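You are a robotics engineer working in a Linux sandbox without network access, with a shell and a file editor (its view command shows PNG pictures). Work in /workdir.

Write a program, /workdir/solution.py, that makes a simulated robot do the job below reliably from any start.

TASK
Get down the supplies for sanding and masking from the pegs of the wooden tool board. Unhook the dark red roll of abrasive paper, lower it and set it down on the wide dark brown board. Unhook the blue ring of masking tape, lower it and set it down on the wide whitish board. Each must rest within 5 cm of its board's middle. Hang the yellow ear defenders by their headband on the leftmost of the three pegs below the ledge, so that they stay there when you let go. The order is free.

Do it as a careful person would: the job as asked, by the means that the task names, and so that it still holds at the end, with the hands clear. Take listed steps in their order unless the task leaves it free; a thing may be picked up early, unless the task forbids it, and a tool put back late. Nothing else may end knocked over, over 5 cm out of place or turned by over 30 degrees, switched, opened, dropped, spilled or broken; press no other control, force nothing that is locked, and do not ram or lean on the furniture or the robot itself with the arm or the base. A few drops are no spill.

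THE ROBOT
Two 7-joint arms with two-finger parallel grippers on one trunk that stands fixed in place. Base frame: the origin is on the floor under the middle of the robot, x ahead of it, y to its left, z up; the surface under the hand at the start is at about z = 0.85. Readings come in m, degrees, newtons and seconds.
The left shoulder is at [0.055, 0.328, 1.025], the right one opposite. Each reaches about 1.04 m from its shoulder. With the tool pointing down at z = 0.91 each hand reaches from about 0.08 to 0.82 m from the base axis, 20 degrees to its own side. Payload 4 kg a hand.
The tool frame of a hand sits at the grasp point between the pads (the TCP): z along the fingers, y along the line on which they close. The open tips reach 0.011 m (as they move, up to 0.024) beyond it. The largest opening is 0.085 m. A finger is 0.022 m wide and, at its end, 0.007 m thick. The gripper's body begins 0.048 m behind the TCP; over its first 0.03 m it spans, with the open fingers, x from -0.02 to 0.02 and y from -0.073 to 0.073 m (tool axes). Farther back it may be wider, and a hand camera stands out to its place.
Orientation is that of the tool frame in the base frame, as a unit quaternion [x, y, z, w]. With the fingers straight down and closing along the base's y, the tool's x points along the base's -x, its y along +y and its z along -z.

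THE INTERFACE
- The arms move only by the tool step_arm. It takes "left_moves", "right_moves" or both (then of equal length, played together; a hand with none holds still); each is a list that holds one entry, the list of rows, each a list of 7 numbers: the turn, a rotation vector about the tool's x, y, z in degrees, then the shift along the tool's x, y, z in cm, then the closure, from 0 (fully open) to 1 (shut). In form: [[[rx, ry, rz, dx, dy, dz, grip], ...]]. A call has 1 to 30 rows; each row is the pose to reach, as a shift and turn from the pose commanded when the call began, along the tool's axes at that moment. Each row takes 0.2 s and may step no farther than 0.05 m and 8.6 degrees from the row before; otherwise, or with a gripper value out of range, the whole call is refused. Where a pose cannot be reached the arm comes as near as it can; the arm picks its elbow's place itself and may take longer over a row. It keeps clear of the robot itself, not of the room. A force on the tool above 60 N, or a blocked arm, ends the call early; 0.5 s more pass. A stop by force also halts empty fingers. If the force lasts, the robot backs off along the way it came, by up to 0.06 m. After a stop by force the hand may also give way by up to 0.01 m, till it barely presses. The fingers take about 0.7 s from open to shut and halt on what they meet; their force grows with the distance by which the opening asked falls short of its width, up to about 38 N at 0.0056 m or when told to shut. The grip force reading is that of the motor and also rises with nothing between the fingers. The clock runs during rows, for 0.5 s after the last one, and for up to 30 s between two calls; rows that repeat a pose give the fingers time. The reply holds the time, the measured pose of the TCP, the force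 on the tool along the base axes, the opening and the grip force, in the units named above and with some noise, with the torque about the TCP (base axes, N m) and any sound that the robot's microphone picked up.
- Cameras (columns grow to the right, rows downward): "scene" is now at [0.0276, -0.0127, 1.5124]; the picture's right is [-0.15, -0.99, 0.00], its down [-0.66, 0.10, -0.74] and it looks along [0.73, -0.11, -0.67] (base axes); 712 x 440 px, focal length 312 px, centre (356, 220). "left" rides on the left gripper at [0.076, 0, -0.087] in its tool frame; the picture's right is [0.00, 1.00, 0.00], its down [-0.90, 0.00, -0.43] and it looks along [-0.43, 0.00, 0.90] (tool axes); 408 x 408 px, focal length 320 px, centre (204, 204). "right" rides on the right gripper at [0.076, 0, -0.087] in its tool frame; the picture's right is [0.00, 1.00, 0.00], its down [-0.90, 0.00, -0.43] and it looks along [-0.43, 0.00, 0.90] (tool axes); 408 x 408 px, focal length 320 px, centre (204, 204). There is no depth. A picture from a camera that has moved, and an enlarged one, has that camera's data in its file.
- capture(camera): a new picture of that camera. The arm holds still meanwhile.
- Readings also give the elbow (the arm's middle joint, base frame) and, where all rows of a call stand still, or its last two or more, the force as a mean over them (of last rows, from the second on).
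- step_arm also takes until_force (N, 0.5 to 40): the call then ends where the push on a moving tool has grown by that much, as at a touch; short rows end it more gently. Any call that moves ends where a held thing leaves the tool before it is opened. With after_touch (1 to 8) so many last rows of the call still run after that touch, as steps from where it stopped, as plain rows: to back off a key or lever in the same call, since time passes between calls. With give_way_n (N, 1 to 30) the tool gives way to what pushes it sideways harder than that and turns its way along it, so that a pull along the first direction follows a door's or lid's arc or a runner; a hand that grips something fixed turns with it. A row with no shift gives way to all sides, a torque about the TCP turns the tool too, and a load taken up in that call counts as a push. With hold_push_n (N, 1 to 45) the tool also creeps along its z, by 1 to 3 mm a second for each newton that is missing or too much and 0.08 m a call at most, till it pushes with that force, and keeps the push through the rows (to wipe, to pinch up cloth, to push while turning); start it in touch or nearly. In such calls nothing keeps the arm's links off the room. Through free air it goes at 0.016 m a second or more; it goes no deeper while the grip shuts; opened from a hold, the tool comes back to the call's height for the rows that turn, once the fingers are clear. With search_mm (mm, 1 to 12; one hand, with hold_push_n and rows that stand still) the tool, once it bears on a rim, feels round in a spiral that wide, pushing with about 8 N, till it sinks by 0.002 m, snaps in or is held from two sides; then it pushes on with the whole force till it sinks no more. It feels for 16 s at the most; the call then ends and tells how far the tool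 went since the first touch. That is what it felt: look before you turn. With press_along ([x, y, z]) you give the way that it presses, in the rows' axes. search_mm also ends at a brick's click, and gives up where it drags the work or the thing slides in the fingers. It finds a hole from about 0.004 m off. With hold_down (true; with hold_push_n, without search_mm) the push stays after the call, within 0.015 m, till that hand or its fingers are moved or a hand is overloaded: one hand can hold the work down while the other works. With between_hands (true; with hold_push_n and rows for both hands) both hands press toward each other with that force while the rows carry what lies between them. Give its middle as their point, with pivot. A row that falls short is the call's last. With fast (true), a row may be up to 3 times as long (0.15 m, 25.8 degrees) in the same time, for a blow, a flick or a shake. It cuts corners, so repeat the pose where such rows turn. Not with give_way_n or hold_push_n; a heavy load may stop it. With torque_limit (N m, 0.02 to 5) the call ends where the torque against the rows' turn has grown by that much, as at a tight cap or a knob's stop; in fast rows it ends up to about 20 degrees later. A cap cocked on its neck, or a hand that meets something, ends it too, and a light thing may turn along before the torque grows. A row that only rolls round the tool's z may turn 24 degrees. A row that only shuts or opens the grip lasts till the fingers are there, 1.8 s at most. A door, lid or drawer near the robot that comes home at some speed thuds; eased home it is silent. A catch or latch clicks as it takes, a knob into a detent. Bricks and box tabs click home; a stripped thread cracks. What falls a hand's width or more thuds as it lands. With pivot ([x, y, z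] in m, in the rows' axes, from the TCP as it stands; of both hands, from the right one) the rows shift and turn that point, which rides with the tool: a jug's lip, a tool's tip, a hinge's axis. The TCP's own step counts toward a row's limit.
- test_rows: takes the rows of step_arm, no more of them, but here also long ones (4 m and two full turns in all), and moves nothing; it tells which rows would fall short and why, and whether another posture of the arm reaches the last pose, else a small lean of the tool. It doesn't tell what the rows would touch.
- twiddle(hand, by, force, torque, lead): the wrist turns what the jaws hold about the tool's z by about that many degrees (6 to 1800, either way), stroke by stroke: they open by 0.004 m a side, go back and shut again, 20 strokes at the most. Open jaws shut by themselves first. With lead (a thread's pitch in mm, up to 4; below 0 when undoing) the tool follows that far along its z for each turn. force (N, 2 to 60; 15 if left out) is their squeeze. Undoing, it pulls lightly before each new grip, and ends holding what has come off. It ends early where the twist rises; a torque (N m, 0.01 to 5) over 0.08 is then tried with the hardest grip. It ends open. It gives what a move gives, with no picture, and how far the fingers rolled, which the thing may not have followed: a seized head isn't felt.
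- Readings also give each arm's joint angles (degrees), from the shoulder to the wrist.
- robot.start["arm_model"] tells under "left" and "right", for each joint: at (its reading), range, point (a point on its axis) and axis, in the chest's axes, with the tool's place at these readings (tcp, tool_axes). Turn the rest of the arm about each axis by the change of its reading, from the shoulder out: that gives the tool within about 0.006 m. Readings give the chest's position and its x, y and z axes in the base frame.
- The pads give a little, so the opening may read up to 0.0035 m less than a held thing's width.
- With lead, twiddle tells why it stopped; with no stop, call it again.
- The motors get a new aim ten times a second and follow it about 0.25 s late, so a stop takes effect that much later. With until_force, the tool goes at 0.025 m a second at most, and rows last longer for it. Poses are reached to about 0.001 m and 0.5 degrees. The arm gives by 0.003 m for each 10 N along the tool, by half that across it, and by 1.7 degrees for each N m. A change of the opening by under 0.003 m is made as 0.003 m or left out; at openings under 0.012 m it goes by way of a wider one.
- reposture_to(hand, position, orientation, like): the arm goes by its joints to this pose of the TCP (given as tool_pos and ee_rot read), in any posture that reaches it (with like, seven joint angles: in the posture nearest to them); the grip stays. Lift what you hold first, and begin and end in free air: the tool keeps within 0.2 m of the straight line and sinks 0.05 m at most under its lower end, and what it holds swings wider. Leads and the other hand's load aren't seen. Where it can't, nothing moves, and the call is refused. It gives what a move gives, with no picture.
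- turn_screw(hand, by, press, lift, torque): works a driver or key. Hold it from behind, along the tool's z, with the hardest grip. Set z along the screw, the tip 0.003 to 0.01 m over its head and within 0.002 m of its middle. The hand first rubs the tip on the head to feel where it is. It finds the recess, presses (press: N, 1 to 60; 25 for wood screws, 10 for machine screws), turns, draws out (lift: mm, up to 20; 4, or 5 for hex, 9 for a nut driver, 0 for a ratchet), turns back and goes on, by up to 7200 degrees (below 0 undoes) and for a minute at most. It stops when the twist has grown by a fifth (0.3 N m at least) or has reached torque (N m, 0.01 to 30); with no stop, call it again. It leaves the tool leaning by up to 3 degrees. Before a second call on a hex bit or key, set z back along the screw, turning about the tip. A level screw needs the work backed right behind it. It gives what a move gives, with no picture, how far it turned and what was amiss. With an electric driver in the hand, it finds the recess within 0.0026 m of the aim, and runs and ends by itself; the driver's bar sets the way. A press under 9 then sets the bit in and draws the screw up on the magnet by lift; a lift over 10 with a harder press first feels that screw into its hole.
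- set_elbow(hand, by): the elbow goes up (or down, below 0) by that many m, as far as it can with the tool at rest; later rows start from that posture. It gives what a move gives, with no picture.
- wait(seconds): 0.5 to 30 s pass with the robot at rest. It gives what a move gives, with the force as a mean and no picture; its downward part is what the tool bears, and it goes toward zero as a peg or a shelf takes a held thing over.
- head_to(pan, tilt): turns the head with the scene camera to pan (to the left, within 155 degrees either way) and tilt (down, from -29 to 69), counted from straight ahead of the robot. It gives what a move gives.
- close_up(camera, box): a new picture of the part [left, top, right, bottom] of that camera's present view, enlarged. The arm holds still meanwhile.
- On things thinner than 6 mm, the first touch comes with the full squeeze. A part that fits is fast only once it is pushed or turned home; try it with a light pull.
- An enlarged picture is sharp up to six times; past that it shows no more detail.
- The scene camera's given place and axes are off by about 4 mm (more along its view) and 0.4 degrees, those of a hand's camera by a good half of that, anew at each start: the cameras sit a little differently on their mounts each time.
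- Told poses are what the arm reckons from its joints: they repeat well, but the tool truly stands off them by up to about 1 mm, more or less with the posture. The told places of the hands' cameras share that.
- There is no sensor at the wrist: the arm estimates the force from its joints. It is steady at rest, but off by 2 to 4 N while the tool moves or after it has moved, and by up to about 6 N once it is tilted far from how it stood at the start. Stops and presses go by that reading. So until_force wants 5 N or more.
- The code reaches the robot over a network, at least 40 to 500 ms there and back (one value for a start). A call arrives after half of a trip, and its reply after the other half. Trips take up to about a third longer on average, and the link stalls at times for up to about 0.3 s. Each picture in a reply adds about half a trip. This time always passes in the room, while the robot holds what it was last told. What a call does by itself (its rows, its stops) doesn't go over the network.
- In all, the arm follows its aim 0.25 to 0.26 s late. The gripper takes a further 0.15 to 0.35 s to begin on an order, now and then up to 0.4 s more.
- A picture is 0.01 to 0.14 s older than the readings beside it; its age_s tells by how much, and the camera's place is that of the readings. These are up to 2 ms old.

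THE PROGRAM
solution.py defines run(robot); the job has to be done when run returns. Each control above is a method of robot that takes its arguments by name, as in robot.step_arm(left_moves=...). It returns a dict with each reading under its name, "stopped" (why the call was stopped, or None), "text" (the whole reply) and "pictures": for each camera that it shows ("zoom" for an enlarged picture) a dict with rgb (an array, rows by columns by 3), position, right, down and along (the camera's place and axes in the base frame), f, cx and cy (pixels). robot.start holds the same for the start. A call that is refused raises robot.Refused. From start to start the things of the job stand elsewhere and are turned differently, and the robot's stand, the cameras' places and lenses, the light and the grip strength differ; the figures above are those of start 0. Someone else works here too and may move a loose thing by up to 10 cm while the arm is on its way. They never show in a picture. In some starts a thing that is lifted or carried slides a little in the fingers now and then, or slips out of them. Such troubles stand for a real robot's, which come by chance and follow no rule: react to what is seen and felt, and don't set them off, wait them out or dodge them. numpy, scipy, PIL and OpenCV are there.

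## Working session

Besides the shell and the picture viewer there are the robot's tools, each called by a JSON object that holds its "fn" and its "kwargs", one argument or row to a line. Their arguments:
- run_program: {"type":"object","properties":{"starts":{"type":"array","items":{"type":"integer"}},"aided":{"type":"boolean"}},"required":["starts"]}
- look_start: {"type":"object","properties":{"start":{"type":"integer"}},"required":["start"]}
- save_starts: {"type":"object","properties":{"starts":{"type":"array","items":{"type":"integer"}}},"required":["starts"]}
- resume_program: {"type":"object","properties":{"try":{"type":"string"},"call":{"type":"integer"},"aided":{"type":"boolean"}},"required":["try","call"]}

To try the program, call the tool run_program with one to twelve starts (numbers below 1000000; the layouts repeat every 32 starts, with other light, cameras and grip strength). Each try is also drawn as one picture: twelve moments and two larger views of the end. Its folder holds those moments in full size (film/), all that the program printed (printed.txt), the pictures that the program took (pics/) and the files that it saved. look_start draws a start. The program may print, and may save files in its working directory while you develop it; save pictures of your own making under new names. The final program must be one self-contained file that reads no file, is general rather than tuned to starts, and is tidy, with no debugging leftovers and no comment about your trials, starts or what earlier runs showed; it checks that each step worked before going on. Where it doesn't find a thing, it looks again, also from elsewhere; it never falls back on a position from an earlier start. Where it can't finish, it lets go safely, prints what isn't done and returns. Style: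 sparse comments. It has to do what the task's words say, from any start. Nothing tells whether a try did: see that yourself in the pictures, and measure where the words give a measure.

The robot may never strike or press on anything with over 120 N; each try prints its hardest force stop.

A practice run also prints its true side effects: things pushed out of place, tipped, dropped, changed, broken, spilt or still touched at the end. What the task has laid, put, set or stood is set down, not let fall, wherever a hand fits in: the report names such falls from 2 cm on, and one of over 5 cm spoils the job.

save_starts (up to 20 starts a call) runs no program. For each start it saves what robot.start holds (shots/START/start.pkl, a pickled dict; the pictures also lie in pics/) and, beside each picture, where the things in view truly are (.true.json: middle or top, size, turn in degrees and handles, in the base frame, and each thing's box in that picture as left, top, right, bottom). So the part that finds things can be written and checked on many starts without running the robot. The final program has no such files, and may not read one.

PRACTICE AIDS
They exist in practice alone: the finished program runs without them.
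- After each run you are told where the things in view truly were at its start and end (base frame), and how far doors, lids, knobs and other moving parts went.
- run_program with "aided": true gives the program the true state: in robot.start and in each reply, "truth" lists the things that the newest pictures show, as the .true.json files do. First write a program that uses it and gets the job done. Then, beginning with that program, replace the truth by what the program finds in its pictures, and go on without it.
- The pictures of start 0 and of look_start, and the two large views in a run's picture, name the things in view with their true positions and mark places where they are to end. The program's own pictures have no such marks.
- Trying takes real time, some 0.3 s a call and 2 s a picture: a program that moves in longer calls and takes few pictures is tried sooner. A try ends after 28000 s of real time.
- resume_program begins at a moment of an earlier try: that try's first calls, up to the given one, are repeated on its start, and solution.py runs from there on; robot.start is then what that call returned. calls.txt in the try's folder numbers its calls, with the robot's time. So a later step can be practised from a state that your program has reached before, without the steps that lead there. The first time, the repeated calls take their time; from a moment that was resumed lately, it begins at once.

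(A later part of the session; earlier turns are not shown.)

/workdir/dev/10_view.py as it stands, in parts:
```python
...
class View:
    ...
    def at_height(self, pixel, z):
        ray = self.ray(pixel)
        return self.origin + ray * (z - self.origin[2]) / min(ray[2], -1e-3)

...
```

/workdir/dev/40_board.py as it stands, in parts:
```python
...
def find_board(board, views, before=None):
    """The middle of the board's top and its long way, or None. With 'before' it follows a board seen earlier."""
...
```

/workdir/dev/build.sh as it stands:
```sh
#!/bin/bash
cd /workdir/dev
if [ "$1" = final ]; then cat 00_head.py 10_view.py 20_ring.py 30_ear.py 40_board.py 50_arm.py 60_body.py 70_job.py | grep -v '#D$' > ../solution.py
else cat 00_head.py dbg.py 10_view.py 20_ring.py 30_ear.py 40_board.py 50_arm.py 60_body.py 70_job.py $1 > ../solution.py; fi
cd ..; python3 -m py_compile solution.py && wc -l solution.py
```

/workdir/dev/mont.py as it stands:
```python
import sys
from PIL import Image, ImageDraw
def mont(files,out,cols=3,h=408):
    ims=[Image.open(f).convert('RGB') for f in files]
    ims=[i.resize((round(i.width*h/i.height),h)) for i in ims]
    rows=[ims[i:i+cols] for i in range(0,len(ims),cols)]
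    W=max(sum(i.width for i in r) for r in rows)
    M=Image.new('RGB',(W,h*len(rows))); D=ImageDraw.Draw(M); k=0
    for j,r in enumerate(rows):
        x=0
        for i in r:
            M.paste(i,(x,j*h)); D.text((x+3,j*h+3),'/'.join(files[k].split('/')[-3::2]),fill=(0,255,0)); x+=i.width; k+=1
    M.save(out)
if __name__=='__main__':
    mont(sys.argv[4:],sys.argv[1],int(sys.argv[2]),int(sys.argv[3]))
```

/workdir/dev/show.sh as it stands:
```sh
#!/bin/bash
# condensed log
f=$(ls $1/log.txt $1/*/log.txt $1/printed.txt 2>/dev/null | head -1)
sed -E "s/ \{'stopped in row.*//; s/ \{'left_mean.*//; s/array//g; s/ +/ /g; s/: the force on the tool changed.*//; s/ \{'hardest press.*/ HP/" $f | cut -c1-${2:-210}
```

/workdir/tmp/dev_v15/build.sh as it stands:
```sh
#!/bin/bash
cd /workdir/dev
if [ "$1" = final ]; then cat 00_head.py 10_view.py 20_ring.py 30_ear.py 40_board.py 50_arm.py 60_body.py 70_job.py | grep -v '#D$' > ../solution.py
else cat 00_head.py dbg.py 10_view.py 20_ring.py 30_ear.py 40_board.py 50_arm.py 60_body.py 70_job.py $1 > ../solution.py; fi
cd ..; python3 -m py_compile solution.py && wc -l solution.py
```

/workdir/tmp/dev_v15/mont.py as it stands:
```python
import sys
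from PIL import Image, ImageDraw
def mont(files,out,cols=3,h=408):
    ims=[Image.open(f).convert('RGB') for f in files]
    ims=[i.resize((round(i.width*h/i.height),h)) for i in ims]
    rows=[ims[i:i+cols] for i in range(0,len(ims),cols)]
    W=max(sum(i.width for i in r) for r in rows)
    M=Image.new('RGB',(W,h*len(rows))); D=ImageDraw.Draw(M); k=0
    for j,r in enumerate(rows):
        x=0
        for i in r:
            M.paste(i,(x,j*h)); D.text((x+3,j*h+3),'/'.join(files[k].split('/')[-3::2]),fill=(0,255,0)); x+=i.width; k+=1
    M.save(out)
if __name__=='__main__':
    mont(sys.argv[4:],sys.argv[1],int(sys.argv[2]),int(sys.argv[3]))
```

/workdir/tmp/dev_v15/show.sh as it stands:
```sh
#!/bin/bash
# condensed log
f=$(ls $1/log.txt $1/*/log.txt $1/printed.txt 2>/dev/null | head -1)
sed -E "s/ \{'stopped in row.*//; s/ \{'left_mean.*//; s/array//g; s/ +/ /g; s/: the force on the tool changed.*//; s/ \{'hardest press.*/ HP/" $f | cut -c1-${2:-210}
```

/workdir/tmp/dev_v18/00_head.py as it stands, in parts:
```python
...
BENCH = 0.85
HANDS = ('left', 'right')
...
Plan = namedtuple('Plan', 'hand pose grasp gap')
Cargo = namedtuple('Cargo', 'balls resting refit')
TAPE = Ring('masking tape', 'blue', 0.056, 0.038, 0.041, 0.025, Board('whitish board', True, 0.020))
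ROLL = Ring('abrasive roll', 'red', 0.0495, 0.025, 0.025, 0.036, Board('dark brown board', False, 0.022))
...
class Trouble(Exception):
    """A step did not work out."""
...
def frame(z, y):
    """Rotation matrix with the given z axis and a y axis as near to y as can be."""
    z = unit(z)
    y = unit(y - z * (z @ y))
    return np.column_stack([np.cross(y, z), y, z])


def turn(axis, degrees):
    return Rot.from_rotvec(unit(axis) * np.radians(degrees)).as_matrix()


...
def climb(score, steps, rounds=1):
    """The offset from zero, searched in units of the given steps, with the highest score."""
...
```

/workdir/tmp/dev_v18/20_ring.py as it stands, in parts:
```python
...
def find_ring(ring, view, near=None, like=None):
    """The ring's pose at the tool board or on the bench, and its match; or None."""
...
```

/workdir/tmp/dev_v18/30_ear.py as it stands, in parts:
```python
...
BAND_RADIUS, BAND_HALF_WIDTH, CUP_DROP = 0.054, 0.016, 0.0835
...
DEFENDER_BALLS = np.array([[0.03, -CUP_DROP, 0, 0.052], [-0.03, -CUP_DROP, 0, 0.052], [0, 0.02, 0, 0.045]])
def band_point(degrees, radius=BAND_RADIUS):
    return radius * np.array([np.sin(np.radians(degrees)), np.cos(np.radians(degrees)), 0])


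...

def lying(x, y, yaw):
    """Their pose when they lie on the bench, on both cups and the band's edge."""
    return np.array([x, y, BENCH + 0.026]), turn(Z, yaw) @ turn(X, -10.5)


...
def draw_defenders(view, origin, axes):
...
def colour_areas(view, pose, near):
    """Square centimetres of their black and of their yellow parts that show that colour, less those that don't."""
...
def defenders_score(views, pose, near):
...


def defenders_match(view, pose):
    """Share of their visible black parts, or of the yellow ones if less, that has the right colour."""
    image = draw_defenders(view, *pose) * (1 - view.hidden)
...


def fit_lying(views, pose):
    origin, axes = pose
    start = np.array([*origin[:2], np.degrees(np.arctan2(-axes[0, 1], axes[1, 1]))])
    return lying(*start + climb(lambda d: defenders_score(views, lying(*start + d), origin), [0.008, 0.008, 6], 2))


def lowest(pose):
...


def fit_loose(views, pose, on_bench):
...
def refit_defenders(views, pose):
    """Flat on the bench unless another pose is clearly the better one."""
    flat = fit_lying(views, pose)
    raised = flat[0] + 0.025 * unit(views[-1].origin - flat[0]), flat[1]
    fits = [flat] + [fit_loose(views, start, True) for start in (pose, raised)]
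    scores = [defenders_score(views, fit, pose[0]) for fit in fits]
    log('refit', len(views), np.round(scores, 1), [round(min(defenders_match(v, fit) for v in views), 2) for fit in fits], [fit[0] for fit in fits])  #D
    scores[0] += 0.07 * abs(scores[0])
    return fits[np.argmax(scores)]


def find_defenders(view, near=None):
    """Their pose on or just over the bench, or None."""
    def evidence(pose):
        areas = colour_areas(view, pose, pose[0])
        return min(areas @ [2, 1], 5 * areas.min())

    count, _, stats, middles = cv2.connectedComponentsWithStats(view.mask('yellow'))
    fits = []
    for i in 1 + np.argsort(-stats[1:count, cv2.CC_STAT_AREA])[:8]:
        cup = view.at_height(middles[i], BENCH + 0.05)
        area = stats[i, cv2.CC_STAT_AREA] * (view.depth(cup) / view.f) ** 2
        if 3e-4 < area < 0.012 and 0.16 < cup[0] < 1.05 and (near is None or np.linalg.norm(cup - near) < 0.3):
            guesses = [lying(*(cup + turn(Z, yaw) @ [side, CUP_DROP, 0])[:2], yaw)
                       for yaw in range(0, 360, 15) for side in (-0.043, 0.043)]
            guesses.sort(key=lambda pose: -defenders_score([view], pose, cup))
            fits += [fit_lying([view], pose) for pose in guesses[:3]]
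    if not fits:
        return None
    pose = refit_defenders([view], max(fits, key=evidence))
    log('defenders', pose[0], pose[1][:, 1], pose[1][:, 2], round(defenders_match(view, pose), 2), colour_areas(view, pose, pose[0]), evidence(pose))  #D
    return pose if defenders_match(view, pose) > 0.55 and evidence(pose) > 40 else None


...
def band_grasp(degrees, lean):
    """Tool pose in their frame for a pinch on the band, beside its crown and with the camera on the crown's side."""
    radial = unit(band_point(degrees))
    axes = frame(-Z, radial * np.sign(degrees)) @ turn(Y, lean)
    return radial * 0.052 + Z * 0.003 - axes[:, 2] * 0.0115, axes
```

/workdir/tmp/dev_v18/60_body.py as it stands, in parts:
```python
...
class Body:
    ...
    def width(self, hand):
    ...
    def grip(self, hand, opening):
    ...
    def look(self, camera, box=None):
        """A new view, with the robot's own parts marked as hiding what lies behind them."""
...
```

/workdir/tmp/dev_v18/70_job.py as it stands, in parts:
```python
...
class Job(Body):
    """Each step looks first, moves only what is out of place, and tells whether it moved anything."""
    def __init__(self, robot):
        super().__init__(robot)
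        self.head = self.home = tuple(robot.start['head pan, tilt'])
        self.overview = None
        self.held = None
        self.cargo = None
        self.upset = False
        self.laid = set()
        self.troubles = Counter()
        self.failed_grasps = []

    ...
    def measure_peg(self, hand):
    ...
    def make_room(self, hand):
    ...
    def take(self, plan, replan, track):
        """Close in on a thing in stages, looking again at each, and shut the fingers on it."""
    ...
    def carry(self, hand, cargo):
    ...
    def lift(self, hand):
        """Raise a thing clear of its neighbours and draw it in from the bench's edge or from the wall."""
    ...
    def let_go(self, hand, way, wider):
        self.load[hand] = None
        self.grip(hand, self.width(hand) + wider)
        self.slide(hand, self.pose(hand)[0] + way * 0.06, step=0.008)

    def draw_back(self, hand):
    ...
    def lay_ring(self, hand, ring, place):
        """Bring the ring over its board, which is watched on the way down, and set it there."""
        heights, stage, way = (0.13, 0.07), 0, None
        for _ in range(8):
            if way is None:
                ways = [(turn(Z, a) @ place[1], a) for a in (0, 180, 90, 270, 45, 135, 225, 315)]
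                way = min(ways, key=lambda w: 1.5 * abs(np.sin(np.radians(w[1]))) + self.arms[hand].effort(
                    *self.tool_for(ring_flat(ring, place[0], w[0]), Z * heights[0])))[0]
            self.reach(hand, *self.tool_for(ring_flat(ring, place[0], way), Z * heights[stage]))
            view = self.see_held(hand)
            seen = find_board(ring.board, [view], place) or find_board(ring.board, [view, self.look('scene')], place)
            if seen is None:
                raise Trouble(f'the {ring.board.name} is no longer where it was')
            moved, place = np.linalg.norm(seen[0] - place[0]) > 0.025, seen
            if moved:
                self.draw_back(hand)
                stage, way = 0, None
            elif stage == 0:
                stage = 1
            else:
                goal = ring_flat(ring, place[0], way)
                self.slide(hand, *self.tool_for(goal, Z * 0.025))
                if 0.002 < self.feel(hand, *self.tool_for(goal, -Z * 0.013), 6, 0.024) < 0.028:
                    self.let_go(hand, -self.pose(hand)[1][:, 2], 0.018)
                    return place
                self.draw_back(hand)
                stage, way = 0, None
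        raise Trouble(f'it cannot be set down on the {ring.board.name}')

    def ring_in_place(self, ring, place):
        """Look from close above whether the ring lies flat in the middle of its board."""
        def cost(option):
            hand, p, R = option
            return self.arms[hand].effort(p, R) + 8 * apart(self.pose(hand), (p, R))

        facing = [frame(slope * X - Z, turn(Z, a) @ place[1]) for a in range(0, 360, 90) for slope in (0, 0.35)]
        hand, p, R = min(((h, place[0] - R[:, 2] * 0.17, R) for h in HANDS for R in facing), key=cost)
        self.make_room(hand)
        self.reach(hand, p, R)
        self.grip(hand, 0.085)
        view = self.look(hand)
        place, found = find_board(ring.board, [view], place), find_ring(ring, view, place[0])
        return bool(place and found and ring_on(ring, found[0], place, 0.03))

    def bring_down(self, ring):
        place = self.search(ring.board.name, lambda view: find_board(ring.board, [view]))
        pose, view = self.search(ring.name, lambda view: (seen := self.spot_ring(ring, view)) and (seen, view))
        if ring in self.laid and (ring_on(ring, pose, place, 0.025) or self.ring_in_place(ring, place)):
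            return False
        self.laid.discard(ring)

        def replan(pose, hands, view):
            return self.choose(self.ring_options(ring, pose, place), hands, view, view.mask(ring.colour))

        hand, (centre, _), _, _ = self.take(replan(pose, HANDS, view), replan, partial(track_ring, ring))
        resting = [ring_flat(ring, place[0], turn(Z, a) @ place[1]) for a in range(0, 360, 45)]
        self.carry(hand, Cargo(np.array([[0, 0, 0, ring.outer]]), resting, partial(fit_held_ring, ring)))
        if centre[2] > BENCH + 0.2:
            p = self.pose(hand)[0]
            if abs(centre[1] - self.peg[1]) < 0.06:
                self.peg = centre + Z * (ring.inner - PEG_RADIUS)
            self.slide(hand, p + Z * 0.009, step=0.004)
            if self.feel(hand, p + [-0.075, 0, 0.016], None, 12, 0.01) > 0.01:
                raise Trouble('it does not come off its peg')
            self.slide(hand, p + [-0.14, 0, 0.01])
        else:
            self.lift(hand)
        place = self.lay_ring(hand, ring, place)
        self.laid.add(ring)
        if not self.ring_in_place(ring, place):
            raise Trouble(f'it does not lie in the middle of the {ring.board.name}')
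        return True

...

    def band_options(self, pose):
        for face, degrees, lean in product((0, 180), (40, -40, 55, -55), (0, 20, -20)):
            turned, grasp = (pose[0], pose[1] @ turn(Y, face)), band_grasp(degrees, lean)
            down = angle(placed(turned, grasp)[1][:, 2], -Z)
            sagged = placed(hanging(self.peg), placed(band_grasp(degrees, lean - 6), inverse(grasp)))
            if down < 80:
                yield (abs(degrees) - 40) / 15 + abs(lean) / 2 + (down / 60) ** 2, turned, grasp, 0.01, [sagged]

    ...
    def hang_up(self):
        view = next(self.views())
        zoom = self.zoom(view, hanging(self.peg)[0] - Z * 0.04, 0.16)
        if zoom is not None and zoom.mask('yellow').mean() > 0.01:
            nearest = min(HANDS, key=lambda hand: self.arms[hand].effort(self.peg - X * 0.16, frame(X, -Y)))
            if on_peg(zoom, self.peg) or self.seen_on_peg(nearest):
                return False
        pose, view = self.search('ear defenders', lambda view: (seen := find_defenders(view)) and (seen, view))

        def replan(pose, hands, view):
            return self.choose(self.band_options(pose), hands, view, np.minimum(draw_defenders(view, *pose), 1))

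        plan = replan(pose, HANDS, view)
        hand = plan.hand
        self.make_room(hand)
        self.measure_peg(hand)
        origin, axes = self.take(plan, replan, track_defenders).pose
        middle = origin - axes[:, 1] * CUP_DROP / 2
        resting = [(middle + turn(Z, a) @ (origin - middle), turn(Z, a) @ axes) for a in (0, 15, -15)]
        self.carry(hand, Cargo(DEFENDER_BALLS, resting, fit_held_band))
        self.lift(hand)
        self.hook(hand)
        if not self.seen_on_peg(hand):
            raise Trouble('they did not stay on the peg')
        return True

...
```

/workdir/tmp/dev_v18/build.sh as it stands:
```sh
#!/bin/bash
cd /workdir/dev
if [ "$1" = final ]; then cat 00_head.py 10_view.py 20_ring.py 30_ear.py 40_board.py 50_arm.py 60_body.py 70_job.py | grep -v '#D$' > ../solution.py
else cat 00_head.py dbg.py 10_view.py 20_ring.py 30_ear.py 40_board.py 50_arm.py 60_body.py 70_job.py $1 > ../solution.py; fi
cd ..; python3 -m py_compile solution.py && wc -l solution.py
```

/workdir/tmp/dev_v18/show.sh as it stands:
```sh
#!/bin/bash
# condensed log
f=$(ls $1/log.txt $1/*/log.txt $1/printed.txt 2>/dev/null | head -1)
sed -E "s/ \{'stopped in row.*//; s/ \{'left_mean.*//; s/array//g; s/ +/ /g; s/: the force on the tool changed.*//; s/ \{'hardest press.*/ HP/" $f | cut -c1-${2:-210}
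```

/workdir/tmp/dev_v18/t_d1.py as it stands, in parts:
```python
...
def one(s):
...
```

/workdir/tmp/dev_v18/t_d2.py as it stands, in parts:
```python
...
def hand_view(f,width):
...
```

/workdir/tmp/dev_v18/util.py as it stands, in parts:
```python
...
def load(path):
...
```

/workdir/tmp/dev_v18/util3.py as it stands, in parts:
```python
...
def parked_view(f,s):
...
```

```bash
cd /workdir; R=runs/018_start45/pics; python3 dev/mont.py tmp/a.png 3 440 $R/167_scene.png $R/176_left.png $R/185_left.png runs/018_start37/pics/167_scene.png $R/208_left.png $R/259_left.png
```

```text
(no output)
```

View /workdir/tmp/a.png

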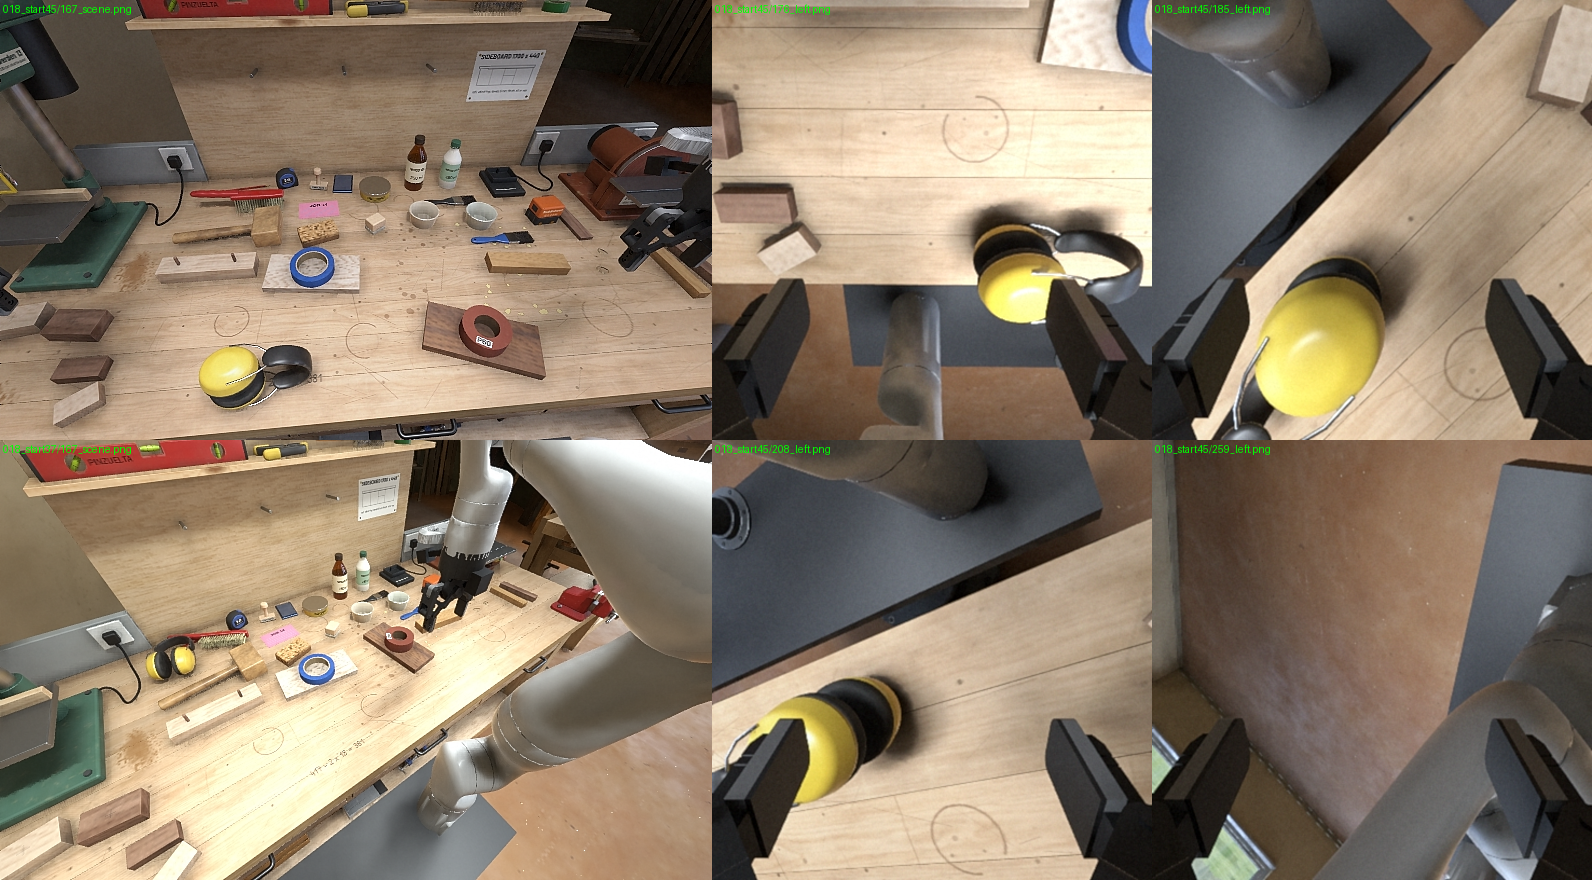

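```bash
cd /workdir; for r in runs/01[5-8]_start*; do n=$(grep -c "slipped" $r/log.txt); i=$(grep -c INJECT $r/log.txt); t=$(grep -c TROUBLE $r/log.txt); echo "$r slips=$n inj=$i troubles=$t"; done | awk '$2!="slips=0" || $4!="troubles=0"'; for r in runs/01[56]_start*; do grep -H TROUBLE $r/log.txt | cut -c1-170; done; grep -l -i "slip\|left the" runs/00*/*.txt runs/01[01]*/*.txt
```

```text
runs/015_start10 slips= inj= troubles=
runs/015_start11 slips= inj= troubles=
runs/015_start12 slips= inj= troubles=
runs/015_start13 slips= inj= troubles=
runs/015_start14 slips= inj= troubles=
runs/015_start15 slips= inj= troubles=
runs/015_start16 slips= inj= troubles=
runs/015_start17 slips= inj= troubles=
runs/015_start18 slips= inj= troubles=
runs/015_start19 slips= inj= troubles=
runs/015_start4 slips= inj= troubles=
runs/015_start6 slips= inj= troubles=
runs/017_start32 slips=2 inj=2 troubles=2
runs/017_start33 slips=1 inj=2 troubles=1
runs/017_start36 slips=2 inj=2 troubles=2
runs/017_start42 slips=1 inj=2 troubles=1
runs/017_start44 slips=1 inj=2 troubles=1
runs/017_start45 slips=1 inj=2 troubles=7
runs/018_start34 slips=2 inj=2 troubles=4
runs/018_start37 slips=1 inj=2 troubles=8
runs/018_start38 slips=2 inj=2 troubles=5
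runs/018_start45 slips=1 inj=1 troubles=7
runs/018_start47 slips=2 inj=2 troubles=2
runs/018_start51 slips=2 inj=2 troubles=2
runs/008_start0/printed.txtgrep: runs/015_start10/log.txt: No such file or directory
grep: runs/015_start10/log.txt: No such file or directory
grep: runs/015_start10/log.txt: No such file or directory
grep: runs/015_start11/log.txt: No such file or directory
grep: runs/015_start11/log.txt: No such file or directory
grep: runs/015_start11/log.txt: No such file or directory
grep: runs/015_start12/log.txt: No such file or directory
grep: runs/015_start12/log.txt: No such file or directory
grep: runs/015_start12/log.txt: No such file or directory
grep: runs/015_start13/log.txt: No such file or directory
grep: runs/015_start13/log.txt: No such file or directory
grep: runs/015_start13/log.txt: No such file or directory
grep: runs/015_start14/log.txt: No such file or directory
grep: runs/015_start14/log.txt: No such file or directory
grep: runs/015_start14/log.txt: No such file or directory
grep: runs/015_start15/log.txt: No such file or directory
grep: runs/015_start15/log.txt: No such file or directory
grep: runs/015_start15/log.txt: No such file or directory
grep: runs/015_start16/log.txt: No such file or directory
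grep: runs/015_start16/log.txt: No such file or directory
grep: runs/015_start16/log.txt: No such file or directory
grep: runs/015_start17/log.txt: No such file or directory
grep: runs/015_start17/log.txt: No such file or directory
grep: runs/015_start17/log.txt: No such file or directory
grep: runs/015_start18/log.txt: No such file or directory
grep: runs/015_start18/log.txt: No such file or directory
grep: runs/015_start18/log.txt: No such file or directory
grep: runs/015_start19/log.txt: No such file or directory
grep: runs/015_start19/log.txt: No such file or directory
grep: runs/015_start19/log.txt: No such file or directory
grep: runs/015_start4/log.txt: No such file or directory
grep: runs/015_start4/log.txt: No such file or directory
grep: runs/015_start4/log.txt: No such file or directory
grep: runs/015_start6/log.txt: No such file or directory
grep: runs/015_start6/log.txt: No such file or directory
grep: runs/015_start6/log.txt: No such file or directory
grep: runs/015_start10/log.txt: No such file or directory
grep: runs/015_start11/log.txt: No such file or directory
grep: runs/015_start12/log.txt: No such file or directory
grep: runs/015_start13/log.txt: No such file or directory
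grep: runs/015_start14/log.txt: No such file or directory
grep: runs/015_start15/log.txt: No such file or directory
grep: runs/015_start16/log.txt: No such file or directory
grep: runs/015_start17/log.txt: No such file or directory
grep: runs/015_start18/log.txt: No such file or directory
grep: runs/015_start19/log.txt: No such file or directory
grep: runs/015_start4/log.txt: No such file or directory
grep: runs/015_start6/log.txt: No such file or directory
```

```bash
cd /workdir; grep -H -i -E "slip|TROUBLE|left the" runs/015*/printed.txt runs/008_start0/printed.txt runs/016*/printed.txt 2>/dev/null| cut -c1-200 | head -20; echo; for r in runs/01[5-8]_start*; do f=$r/log.txt; [ -f $f ] || f=$r/printed.txt; echo $r $(grep '^held' $f | sed -E 's/.*\] ([0-9.]+) \[.*/\1/' | tr '\n' ' '); done | cut -c1-150; grep -B6 -A2 "slipped" runs/008_start0/printed.txt | cut -c1-230 | head -30
```

```text
runs/015_start10/printed.txt:TROUBLE at t 163.6
runs/015_start18/printed.txt:play left 12 [ 0.4242 -0.0903  1.0127] at [ 0.4083 -0.0902  1.    ] F [-1.2, -0.2, 0.6] w 0.0 t 193.2 stopped in row 11 (left hand): the held thing left the tool; the comm
runs/015_start18/printed.txt:ear defenders onto the leftmost peg: it slipped out of the fingers
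runs/015_start18/printed.txt:TROUBLE at t 193.2
runs/015_start18/printed.txt:TROUBLE at t 261.8
runs/015_start18/printed.txt:play right 14 [ 0.367  -0.1136  1.0244] at [ 0.3759 -0.1134  1.0246] F [0.7, 2.4, -0.2] w 0.0 t 272.2 stopped in row 13 (right hand): the held thing left the tool; the com
runs/015_start18/printed.txt:while clearing the hands: it slipped out of the fingers
runs/015_start18/printed.txt:TROUBLE at t 302.4
runs/008_start0/printed.txt:play left 13 [0.2983 0.2117 1.0336] at [0.297  0.2117 1.0023] F [1.2, 2.4, 0.8] w 0.0 t 169.5 stopped in row 11 (left hand): the held thing left the tool; the commanded pos
runs/008_start0/printed.txt:ear defenders onto the leftmost peg: it slipped out of the fingers
runs/008_start0/printed.txt:TROUBLE at t 169.5
runs/008_start0/printed.txt:TROUBLE at t 187.7
runs/008_start0/printed.txt:TROUBLE at t 205.3
runs/008_start0/printed.txt:TROUBLE at t 223.0
runs/008_start0/printed.txt:TROUBLE at t 242.7
runs/008_start0/printed.txt:TROUBLE at t 260.2
runs/008_start0/printed.txt:TROUBLE at t 278.0
runs/008_start0/printed.txt:TROUBLE at t 295.5
runs/008_start0/printed.txt:TROUBLE at t 315.3
runs/008_start0/printed.txt:TROUBLE at t 332.9

runs/015_start10 0.0216 0.0068 0.0029 0.0196 0.0308 0.013 0.0023 0.0019 0.0034
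runs/015_start11 0.0074 0.0059 0.0023
runs/015_start12 0.0105 0.0126 0.0023
runs/015_start13 0.0055 0.0092 0.0008
runs/015_start14 0.0342 0.0367 0.0045
runs/015_start15 0.0043 0.0124 0.0038
runs/015_start16 0.0056 0.0046 0.0019
runs/015_start17 0.0085 0.0074 0.0007
runs/015_start18 0.0209 0.0113 0.002 0.0132 0.0141 0.0011
runs/015_start19 0.0056 0.0135 0.0024
runs/015_start4 0.0041 0.0067 0.002
runs/015_start6 0.0101 0.0082 0.0008
runs/016_start0 0.0316 0.0052 0.0011
runs/016_start1 0.0212 0.0052 0.0138
runs/016_start10 0.012 0.007 0.0064
runs/016_start18 0.005 0.0115 0.0052
runs/016_start2 0.0147 0.013 0.001
runs/016_start3 0.009 0.0073 0.0023
runs/016_start5 0.0136 0.0099 0.004
runs/016_start7 0.0063 0.006 0.0003
runs/016_start8 0.0094 0.0037 0.0018
runs/016_start9 0.0121 0.0097 0.0015
runs/017_start32 0.0171 0.0129 0.0054
runs/017_start33 0.0064 0.0053 0.0157 0.0077
runs/017_start36 0.0074 0.0022 0.0044
runs/017_start42 0.0089 0.0097 0.0078 0.0054
runs/017_start44 0.0136 0.0124 0.0015
runs/017_start45 0.0232
runs/018_start34 0.0097 0.0079 0.0027
runs/018_start37 0.02
runs/018_start38 0.005 0.0131 0.0097 0.0021 0.0017
runs/018_start45 0.0091
runs/018_start47 0.0044 0.0069 0.0148 0.0062 0.0018
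runs/018_start51 0.0113 0.0083 0.0168 0.0034 0.0017
play left 2 [0.3011 0.2193 0.9223] at [0.301  0.2188 0.9227] F [1.0, 2.2, 1.4] w 0.0299 t 160.5  
track [0.3229 0.1642 0.876 ] [ 0.1856  0.9656 -0.1822] [0.0344 0.179  0.9833] 0.83
play left 2 [0.2992 0.218  0.9184] at [0.2998 0.2182 0.9181] F [1.5, 2.5, 1.4] w 0.0299 t 162.1  
play left 9 [0.298  0.2116 0.883 ] at [0.2981 0.2116 0.8835] F [0.5, 2.5, 1.8] w 0.0299 t 164.6  
grip left 0 0.0112 38.0 [0.9, 2.3, 1.9] None
play left 13 [0.2983 0.2117 1.0336] at [0.297  0.2117 1.0023] F [1.2, 2.4, 0.8] w 0.0 t 169.5 stopped in row 11 (left hand): the held thing left the tool; the commanded pose is now the measured one {'stopped in row 11 (left hand)'
ear defenders onto the leftmost peg: it slipped out of the fingers
TROUBLE at t 169.5
grip left 0.085 0.0847 0.1 [1.2, 2.5, 0.7] None
```

```bash
cd /workdir; cat > tmp/p.py <<'E'
exec(open('/workdir/dev/t_b5.py').read())
from PIL import Image
R='runs/018_start45/pics/'
V=[parked_view(R+'167_scene.png',13)[0]]+[hand_view(R+f'{n}_left.png',w)[0] for n,w in (('176',.085),('185',.085),('208',.085))]
pose=np.array([.27,.11,BENCH+.057]),turn(Z,180)@turn(Y,90)
best=None
for k in range(3):
    pose=fit_loose(V,pose,True); print(pose[0],pose[1].T,lowest(pose),[round(defenders_match(v,pose),2) for v in V],[colour_areas(v,pose,pose[0]) for v in V])
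ims=[]
for v in V:
    im=v.rgb.copy(); d=draw_defenders(v,*pose); e=cv2.morphologyEx(d,cv2.MORPH_GRADIENT,np.ones((2,2)))>0; im[e]=(255,0,0); ims.append(im[-408:,:408])
Image.fromarray(np.hstack(ims)).save('tmp/a.png')
E
python3 tmp/p.py
```

```text
[0.2788 0.1132 0.9174] [[ 0.0052  0.0023 -1.    ]
 [ 0.1159 -0.9933 -0.0017]
 [-0.9932 -0.1159 -0.0054]] 0.8583635979512554 [0.87, 0.86, 0.87, 0.91] [array([62.8137, 61.4472]), array([40.9295, 43.529 ]), array([10.8802, 73.6862]), array([26.7447, 30.7077])]
[0.279  0.113  0.9171] [[ 0.0028  0.0034 -1.    ]
 [ 0.1194 -0.9928 -0.0031]
 [-0.9928 -0.1194 -0.0032]] 0.8582541497995756 [0.87, 0.85, 0.88, 0.92] [array([62.9057, 61.8086]), array([40.7742, 43.4548]), array([11.178 , 74.3189]), array([26.6339, 31.0393])]
[0.279  0.113  0.9171] [[ 0.0028  0.0034 -1.    ]
 [ 0.1194 -0.9928 -0.0031]
 [-0.9928 -0.1194 -0.0032]] 0.8582541497995756 [0.87, 0.85, 0.88, 0.92] [array([62.9057, 61.8086]), array([40.7742, 43.4548]), array([11.178 , 74.3189]), array([26.6339, 31.0393])]
```

View /workdir/tmp/a.png

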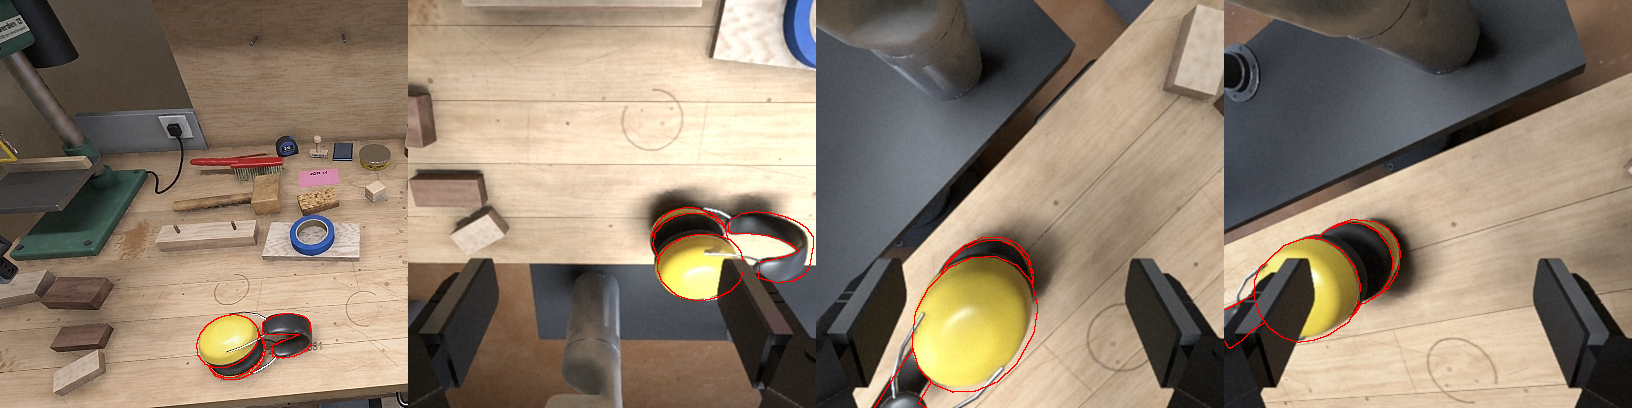

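```bash
cd /workdir; python3 - <<'E'
def sub(p,*pairs):
    s=open(p).read()
    for a,b in pairs:
        assert s.count(a)==1,(p,a)
        s=s.replace(a,b)
    open(p,'w').write(s)
sub('dev/30_ear.py',
('''def lying(x, y, yaw):
    """Their pose when they lie on the bench, on both cups and the band's edge."""
    return np.array([x, y, BENCH + 0.026]), turn(Z, yaw) @ turn(X, -10.5)
''','''def lying(x, y, yaw, side=0):
    """Their pose on the bench: flat on both cups and the band's edge, or (side 1 or -1) on the back of one cup."""
    if side:
        return np.array([x, y, BENCH + 0.064]), turn(Z, yaw) @ turn(Y, -90 * side)
    return np.array([x, y, BENCH + 0.026]), turn(Z, yaw) @ turn(X, -10.5)


def side_of(pose):
    return round(0.7 * pose[1][2, 0])


def swung(pose, yaw):
    """Their pose turned about the upright through their middle."""
    middle = pose[0] - pose[1][:, 1] * CUP_DROP / 2
    return middle + turn(Z, yaw) @ (pose[0] - middle), turn(Z, yaw) @ pose[1]


def tipped(pose):
    """A pose in the same place, with one cup on the bench, from which they settle flat."""
    origin, axes = pose[0], frame(Z, pose[1][:, 1]) @ turn(Y, -35)
    return origin + Z * (BENCH - lowest((origin, axes))), axes
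'''),
('''    return lying(*start + climb(lambda d: defenders_score(views, lying(*start + d), origin), [0.008, 0.008, 6], 2))
''','''    rest = partial(lying, side=side_of(pose))
    return rest(*start + climb(lambda d: defenders_score(views, rest(*start + d), origin), [0.008, 0.008, 6], 2))
'''),
('''    """Flat on the bench unless another pose is clearly the better one."""''','''    """At rest on the bare bench unless another pose is clearly the better one."""'''),
('''            guesses = [lying(*(cup + turn(Z, yaw) @ [side, CUP_DROP, 0])[:2], yaw)
                       for yaw in range(0, 360, 15) for side in (-0.043, 0.043)]
            guesses.sort(key=lambda pose: -defenders_score([view], pose, cup))
            fits += [fit_lying([view], pose) for pose in guesses[:3]]
''','''            for side, height, offsets, tries in ((0, 0.05, (-0.043, 0.043), 3), (1, 0.11, (0,), 1)):
                cup = view.at_height(middles[i], BENCH + height)
                guesses = [lying(*(cup + turn(Z, yaw) @ [offset, CUP_DROP, 0])[:2], yaw, side)
                           for yaw in range(0, 360, 15) for offset in offsets]
                guesses.sort(key=lambda pose: -defenders_score([view], pose, cup))
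                fits += [fit_lying([view], pose) for pose in guesses[:tries]]
'''),
('''    return radial * 0.052 + Z * 0.003 - axes[:, 2] * 0.0115, axes
''','''    return radial * 0.052 + Z * 0.003 - axes[:, 2] * 0.0115, axes


def edge_grasp(lean, roll):
    """Tool pose in their frame for a pinch across both edges of the band, next to one cup."""
    axes = frame(-X, Z) @ turn(Y, lean) @ turn(Z, roll)
    return band_point(80) - axes[:, 2] * 0.005, axes
'''))
sub('dev/00_head.py',("Cargo = namedtuple('Cargo', 'balls resting refit')","Cargo = namedtuple('Cargo', 'name balls resting refit')"))
sub('dev/70_job.py',
('''        self.laid = set()
''','''        self.laid = set()
        self.first_seen = None
'''),
('''        self.load[hand] = None
        self.grip(hand, self.width(hand) + wider)
''','''        self.load[hand] = None
        self.laid.add(self.cargo.name)
        self.grip(hand, self.width(hand) + wider)
'''),
('''        heights, stage, way = (0.13, 0.07), 0, None
''','''        def moved(seen):
            return seen is None or np.linalg.norm(seen[0] - place[0]) > 0.025

        heights, stage, way = (0.13, 0.07), 0, None
'''),
('''            seen = find_board(ring.board, [view], place) or find_board(ring.board, [view, self.look('scene')], place)
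            if seen is None:
                raise Trouble(f'the {ring.board.name} is no longer where it was')
            moved, place = np.linalg.norm(seen[0] - place[0]) > 0.025, seen
            if moved:
''','''            seen = find_board(ring.board, [view], place)
            if moved(seen):
                seen = find_board(ring.board, [view, self.look('scene')], place)
            if seen is None:
                raise Trouble(f'the {ring.board.name} is no longer where it was')
            elsewhere, place = moved(seen), seen
            if elsewhere:
'''),
('''        place, found = find_board(ring.board, [view], place), find_ring(ring, view, place[0])
''','''        found = find_ring(ring, view, place[0])
        place = find_board(ring.board, [view], place) or find_board(ring.board, [view, self.look('scene')], place)
'''),
('''        if ring in self.laid and (''','''        if ring.name in self.laid and ('''),
('''        self.laid.discard(ring)
''','''        self.laid.discard(ring.name)
'''),
('''Cargo(np.array([[0, 0, 0, ring.outer]])''','''Cargo(ring.name, np.array([[0, 0, 0, ring.outer]])'''),
('''        place = self.lay_ring(hand, ring, place)
        self.laid.add(ring)
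''','''        place = self.lay_ring(hand, ring, place)
'''),
('''    def band_options(self, pose):
        for face, degrees, lean in product((0, 180), (40, -40, 55, -55), (0, 20, -20)):
''','''    def places_for(self, pose):
        """Where they can be put back: as they lay, or flat in their first place if they stood on one cup."""
        if side_of(pose):
            return [swung(tipped(self.first_seen), yaw) for yaw in range(0, 360, 30)]
        return [swung(pose, yaw) for yaw in (0, 15, -15)]

    def band_options(self, pose):
        if side_of(pose):
            turned = pose[0], pose[1] @ turn(Y, 90 - 90 * side_of(pose))
            for lean, roll in product((0, 25, -25), (0, 180)):
                yield abs(lean) / 15, turned, edge_grasp(lean, roll), 2 * BAND_HALF_WIDTH, self.places_for(pose)
            return
        for face, degrees, lean in product((0, 180), (40, -40, 55, -55), (0, 20, -20)):
'''),
('''        plan = replan(pose, HANDS, view)
        hand = plan.hand
        self.make_room(hand)
        self.measure_peg(hand)
        origin, axes = self.take(plan, replan, track_defenders).pose
        middle = origin - axes[:, 1] * CUP_DROP / 2
        resting = [(middle + turn(Z, a) @ (origin - middle), turn(Z, a) @ axes) for a in (0, 15, -15)]
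        self.carry(hand, Cargo(DEFENDER_BALLS, resting, fit_held_band))
        self.lift(hand)
''','''        self.first_seen = self.first_seen or pose
        plan = replan(pose, HANDS, view)
        hand = plan.hand
        self.make_room(hand)
        self.measure_peg(hand)
        pose = self.take(plan, replan, track_defenders).pose
        self.carry(hand, Cargo('ear defenders', DEFENDER_BALLS, self.places_for(pose), fit_held_band))
        self.lift(hand)
        if side_of(pose):
            raise Trouble('they stood on one cup and have to be laid flat first')
'''))
E
cat dev/exp2.py dev/exp3.py; grep -n -E "^ *1[56][0-9]\b" runs/018_start45/calls.txt | cut -c1-150; cat dev/t_d1.py
```

```text
def run(robot):
    b=Body(robot); h='left'; b.closure[h]=1
    def truth():
        r=b.call('capture',camera=h)
        t=[t for t in r['truth'] if t['name']=='ear defenders']
        print('T',b.now['t'],b.pose(h)[0],b.width(h),b.now[h+'_finger_force'],b.now[h+'_force'],b.now[h+'_moment'],t and t[0])
    truth()
    p=b.pose(h)[0]
    for k in range(1,14):
        b.slide(h,p+Z*.012*k,step=.012); truth()
    b.call('wait',seconds=3); truth()

def run(robot):
    b=Job(robot); h='right'
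    print([t for t in robot.start['truth'] if 'peg' in t['name']])
    b.locate_pegs()
    b.peg = b.peg - Y*0.5
    b.measure_peg(h)
    tip=b.peg.copy()
    b.grip(h,0)
    for d in ([0,0,0],[0,.06,0],[0,.06,-.06],[0,.06,-.13]):
        b.reach(h, tip+d-X*.06, frame(X,-Y))
        b.slide(h, tip+d+X*.08, step=.003, touch=6)
        r=b.call('wait',seconds=1)
        print('TOUCH',d,b.pose(h)[0],r[h+'_force'],'front',b.pose(h)[0][0]+.024)
        b.slide(h, tip+d-X*.06)
150:150 343.2 s step_arm
151:151 343.6 s capture
152:152 345.3 s step_arm
153:153 355.9 s reposture_to
154:154 356.3 s capture
155:155 360.6 s wait
156:156 371.1 s reposture_to
157:157 372.8 s head_to
158:158 373.1 s capture
159:159 373.7 s close_up
160:160 376.5 s head_to
161:161 376.9 s capture
162:162 379.7 s head_to
163:163 380.1 s capture
164:164 382.7 s head_to
165:165 383.1 s capture
166:166 386.5 s reposture_to
167:167 386.8 s capture
168:168 389.2 s step_arm
169:169 397.2 s reposture_to
exec(open('/workdir/dev/util3.py').read())
import time, multiprocessing as mp
def one(s):
    global LB
    v,T,b=shot(s); t=T.get('ear defenders')
    t0=time.time(); LB=None; pose=find_defenders(v); dt=time.time()-t0; pos=LB
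    err=None
    if pose is not None:
        P=pose[0]+DEFENDER_POINTS@pose[1].T; c=pose[0]+pose[1]@[0,-0.039,0]
        err=np.linalg.norm(c[:2]-t['centre'][:2])
    v,T,b=shot(s); l,tp,r,bt=t['box']; v.hidden[max(tp-3,0):bt+3,max(l-3,0):r+3]=1
    LB=None; neg=find_defenders(v)
    return s,err,dt,pos and pos[4:],neg is not None,LB and (LB[1],LB[4:])
cv2.setNumThreads(1)
with mp.Pool(min(8,os.cpu_count())) as P:
    for r in P.imap(one,SHOTS):
        s,err,dt,pos,neg,n=r
        print(s,None if err is None else round(err,3),round(dt,1),pos and (pos[0],np.round(pos[1]).tolist(),round(pos[2])),'| FALSE' if neg else '|',n and (np.round(n[0],2).tolist(),n[1][0],np.round(n[1][1]).tolist(),round(n[1][2])))
```

```bash
cd /workdir; awk '$2>188 && $2<215' runs/018_start45/calls.txt; dev/show.sh runs/018_start45 | grep -E "^(peg|tip)"; grep -n "arm_model\|resum" -r runs/010_start0/solution.py runs/011_start3/solution.py | head; time python3 dev/t_d1.py | awk '{print}' | sort -k2,2 -r | cut -c1-150 | (head -14; echo ...; grep FALSE)
```

```text
88 188.6 s step_arm
89 190.8 s step_arm
90 193.3 s step_arm
91 194.8 s step_arm
92 197.0 s step_arm
93 199.9 s wait
94 203.2 s reposture_to
95 203.6 s capture
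96 204.2 s close_up
97 207.0 s head_to
98 207.4 s capture
99 210.4 s head_to
100 210.8 s capture
101 213.5 s head_to
102 213.9 s capture
peg [0.914 0.1943 1.2302]
tip [0.9248 0.1999 1.2265] 0.22542086 was [0.9218 0.2009 1.2255]
tip [0.9258 0.1999 1.2255] 0.21486862 was [0.9248 0.1999 1.2265]
tip [0.9248 0.1999 1.2265] 0.22118181 was [0.9258 0.1999 1.2255]
tip [0.9248 0.1999 1.2265] 0.21489462 was [0.9248 0.1999 1.2265]
tip [0.9238 0.1999 1.2265] 0.22717944 was [0.9248 0.1999 1.2265]
tip [0.9268 0.2009 1.2255] 0.2255559 was [0.9238 0.1999 1.2265]
tip [0.9248 0.1999 1.2265] 0.2155085 was [0.9268 0.2009 1.2255]
runs/010_start0/solution.py:648:        self.arms = {h: Arm(robot.start['arm_model'][h], chest) for h in HANDS}
runs/011_start3/solution.py:648:        self.arms = {h: Arm(robot.start['arm_model'][h], chest) for h in HANDS}
81 0.012 0.9 (0.87, [49.0, 71.0], 168) | ([0.85, -0.23, 0.91], 0.26, [24.0, -41.0], -205)
75 0.011 0.9 (0.86, [27.0, 41.0], 96) | ([0.84, -0.12, 0.91], 0.0, [-50.0, -49.0], -248)
98 0.01 0.9 (0.81, [33.0, 61.0], 128) | ([0.84, -0.05, 0.91], 0.0, [-50.0, -46.0], -250)
80 0.01 0.9 (0.9, [62.0, 81.0], 205) | ([0.85, -0.16, 0.91], 0.25, [22.0, -42.0], -211)
79 0.01 0.9 (0.85, [54.0, 37.0], 144) | ([0.94, -0.11, 0.9], 0.0, [28.0, -59.0], -293)
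77 0.01 0.9 (0.91, [65.0, 75.0], 204) | ([0.8, -0.14, 0.91], 0.0, [-50.0, -46.0], -250)
65 0.01 0.9 (0.94, [44.0, 52.0], 140) | ([0.85, -0.13, 0.91], 0.0, [-51.0, -46.0], -255)
2 0.01 0.9 (0.94, [57.0, 62.0], 176) | ([0.86, 0.04, 0.91], 0.26, [23.0, -41.0], -205)
107 0.01 0.9 (0.86, [30.0, 47.0], 108) | ([0.82, -0.15, 0.91], 0.0, [-50.0, -49.0], -250)
97 0.009 1.1 (0.92, [45.0, 45.0], 134) | ([1.03, 1.05, 0.88], 0.0, [0.0, 0.0], 0)
83 0.009 1.1 (0.83, [38.0, 72.0], 148) | ([0.94, 1.04, 0.93], 0.0, [0.0, 1.0], 0)
46 0.009 0.9 (0.9, [57.0, 61.0], 174) | ([0.85, -0.05, 0.91], 0.25, [22.0, -40.0], -199)
4 0.009 0.8 (0.85, [39.0, 48.0], 125) | ([0.85, -0.76, 0.88], 0.0, [0.0, 0.0], 0)
102 0.009 0.9 (0.82, [29.0, 47.0], 106) | ([0.86, -0.24, 0.9], 0.24, [22.0, -44.0], -220)
...
real	0m58.910s
user	1m55.141s
sys	0m0.270s
```

```bash
cd /workdir; cat > dev/exp5.py <<'E'


_init = Job.__init__
def init(self, robot):
    _init(self, robot)
    self.peg = np.array([0.9218, 0.2009, 1.2255]); self.laid = {TAPE.name, ROLL.name}
    self.first_seen = lying(0.2749, 0.2148, 183.6)
Job.__init__ = init
E
dev/build.sh exp5.py
```

```text
1421 solution.py
```

{"fn": "resume_program", "kwargs": {
  "try": "018_start45",
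  "call": 94
}}

```text
start 45: the program ran to its end; ended at 297 s after 41 calls; force stops 0; side effects: none; picture: runs/019_start45/film.png
truly, at the start (base frame, m): abrasive roll middle [0.92, -0.05, 1.207], turned -78.0 degrees; walnut board middle [0.331, -0.304, 0.861], turned 70.0 degrees; masking tape middle [0.922, 0.2, 1.194], turned -103.0 degrees; ash board middle [0.538, 0.062, 0.86], turned -96.0 degrees; ear defenders middle [0.308, 0.21, 0.891], turned -179.0 degrees; left peg top [0.96, 0.2, 1.229], turned -90.0 degrees; left dowel middle [0.57, 0.4, 0.898], slid to 0.0 (shut 0.0, open 0.014); right dowel middle [0.57, 0.26, 0.898], slid to 0.0 (shut 0.0, open 0.014); dowelled rail middle [0.57, 0.33, 0.87], turned -90.0 degrees; ash offcut middle [0.265, 0.49, 0.862], turned -60.0 degrees; walnut offcut middle [0.33, 0.52, 0.862], turned -90.0 degrees; oak rail middle [0.52, -0.5, 0.865], turned -97.0 degrees; walnut block middle [0.43, 0.58, 0.867], turned -96.0 degrees; glue brush middle [0.62, -0.48, 0.857], turned -90.0 degrees; wooden mallet middle [0.7, 0.31, 0.88], turned -87.0 degrees; glue pot middle [0.7, -0.44, 0.873], turned -90.0 degrees
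truly, at the end (base frame, m): abrasive roll middle [0.332, -0.305, 0.89], turned -120.0 degrees; walnut board middle [0.331, -0.304, 0.861], turned 70.0 degrees; masking tape middle [0.541, 0.062, 0.882], turned -88.0 degrees; ash board middle [0.538, 0.062, 0.86], turned -96.0 degrees; ear defenders middle [0.934, 0.201, 1.143], turned -88.0 degrees; left peg top [0.96, 0.2, 1.229], turned -90.0 degrees; ash offcut middle [0.265, 0.49, 0.862], turned -60.0 degrees; walnut offcut middle [0.33, 0.52, 0.862], turned -90.0 degrees; walnut block middle [0.43, 0.58, 0.867], turned -96.0 degrees; oak rail middle [0.52, -0.5, 0.865], turned -97.0 degrees; left dowel middle [0.57, 0.4, 0.898], slid to 0.0 (shut 0.0, open 0.014); drill guard middle [0.602, 0.702, 1.189], turned to 0.0 degrees (shut 0.0, open 100.0); dowelled rail middle [0.57, 0.33, 0.87], turned -90.0 degrees
truly, parts that move: left dowel slides from 0 (shut) to 14 (open) mm: 0 at the start, 0 to 0 on the way, 0 at the end; right dowel slides from 0 (shut) to 14 (open) mm: 0 at the start, 0 to 0 on the way, 0 at the end; drill guard turns from 0 (shut) to 100 (open) degrees: 0 at the start, 0 to 0 on the way, 0 at the end; middle bench drawer slides from 0 (shut) to 360 (open) mm: 0 at the start, 0 to 0 on the way, 0 at the end; left bench drawer slides from 0 (shut) to 360 (open) mm: 0 at the start, 0 to 0 on the way, 0 at the end
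All done.
```

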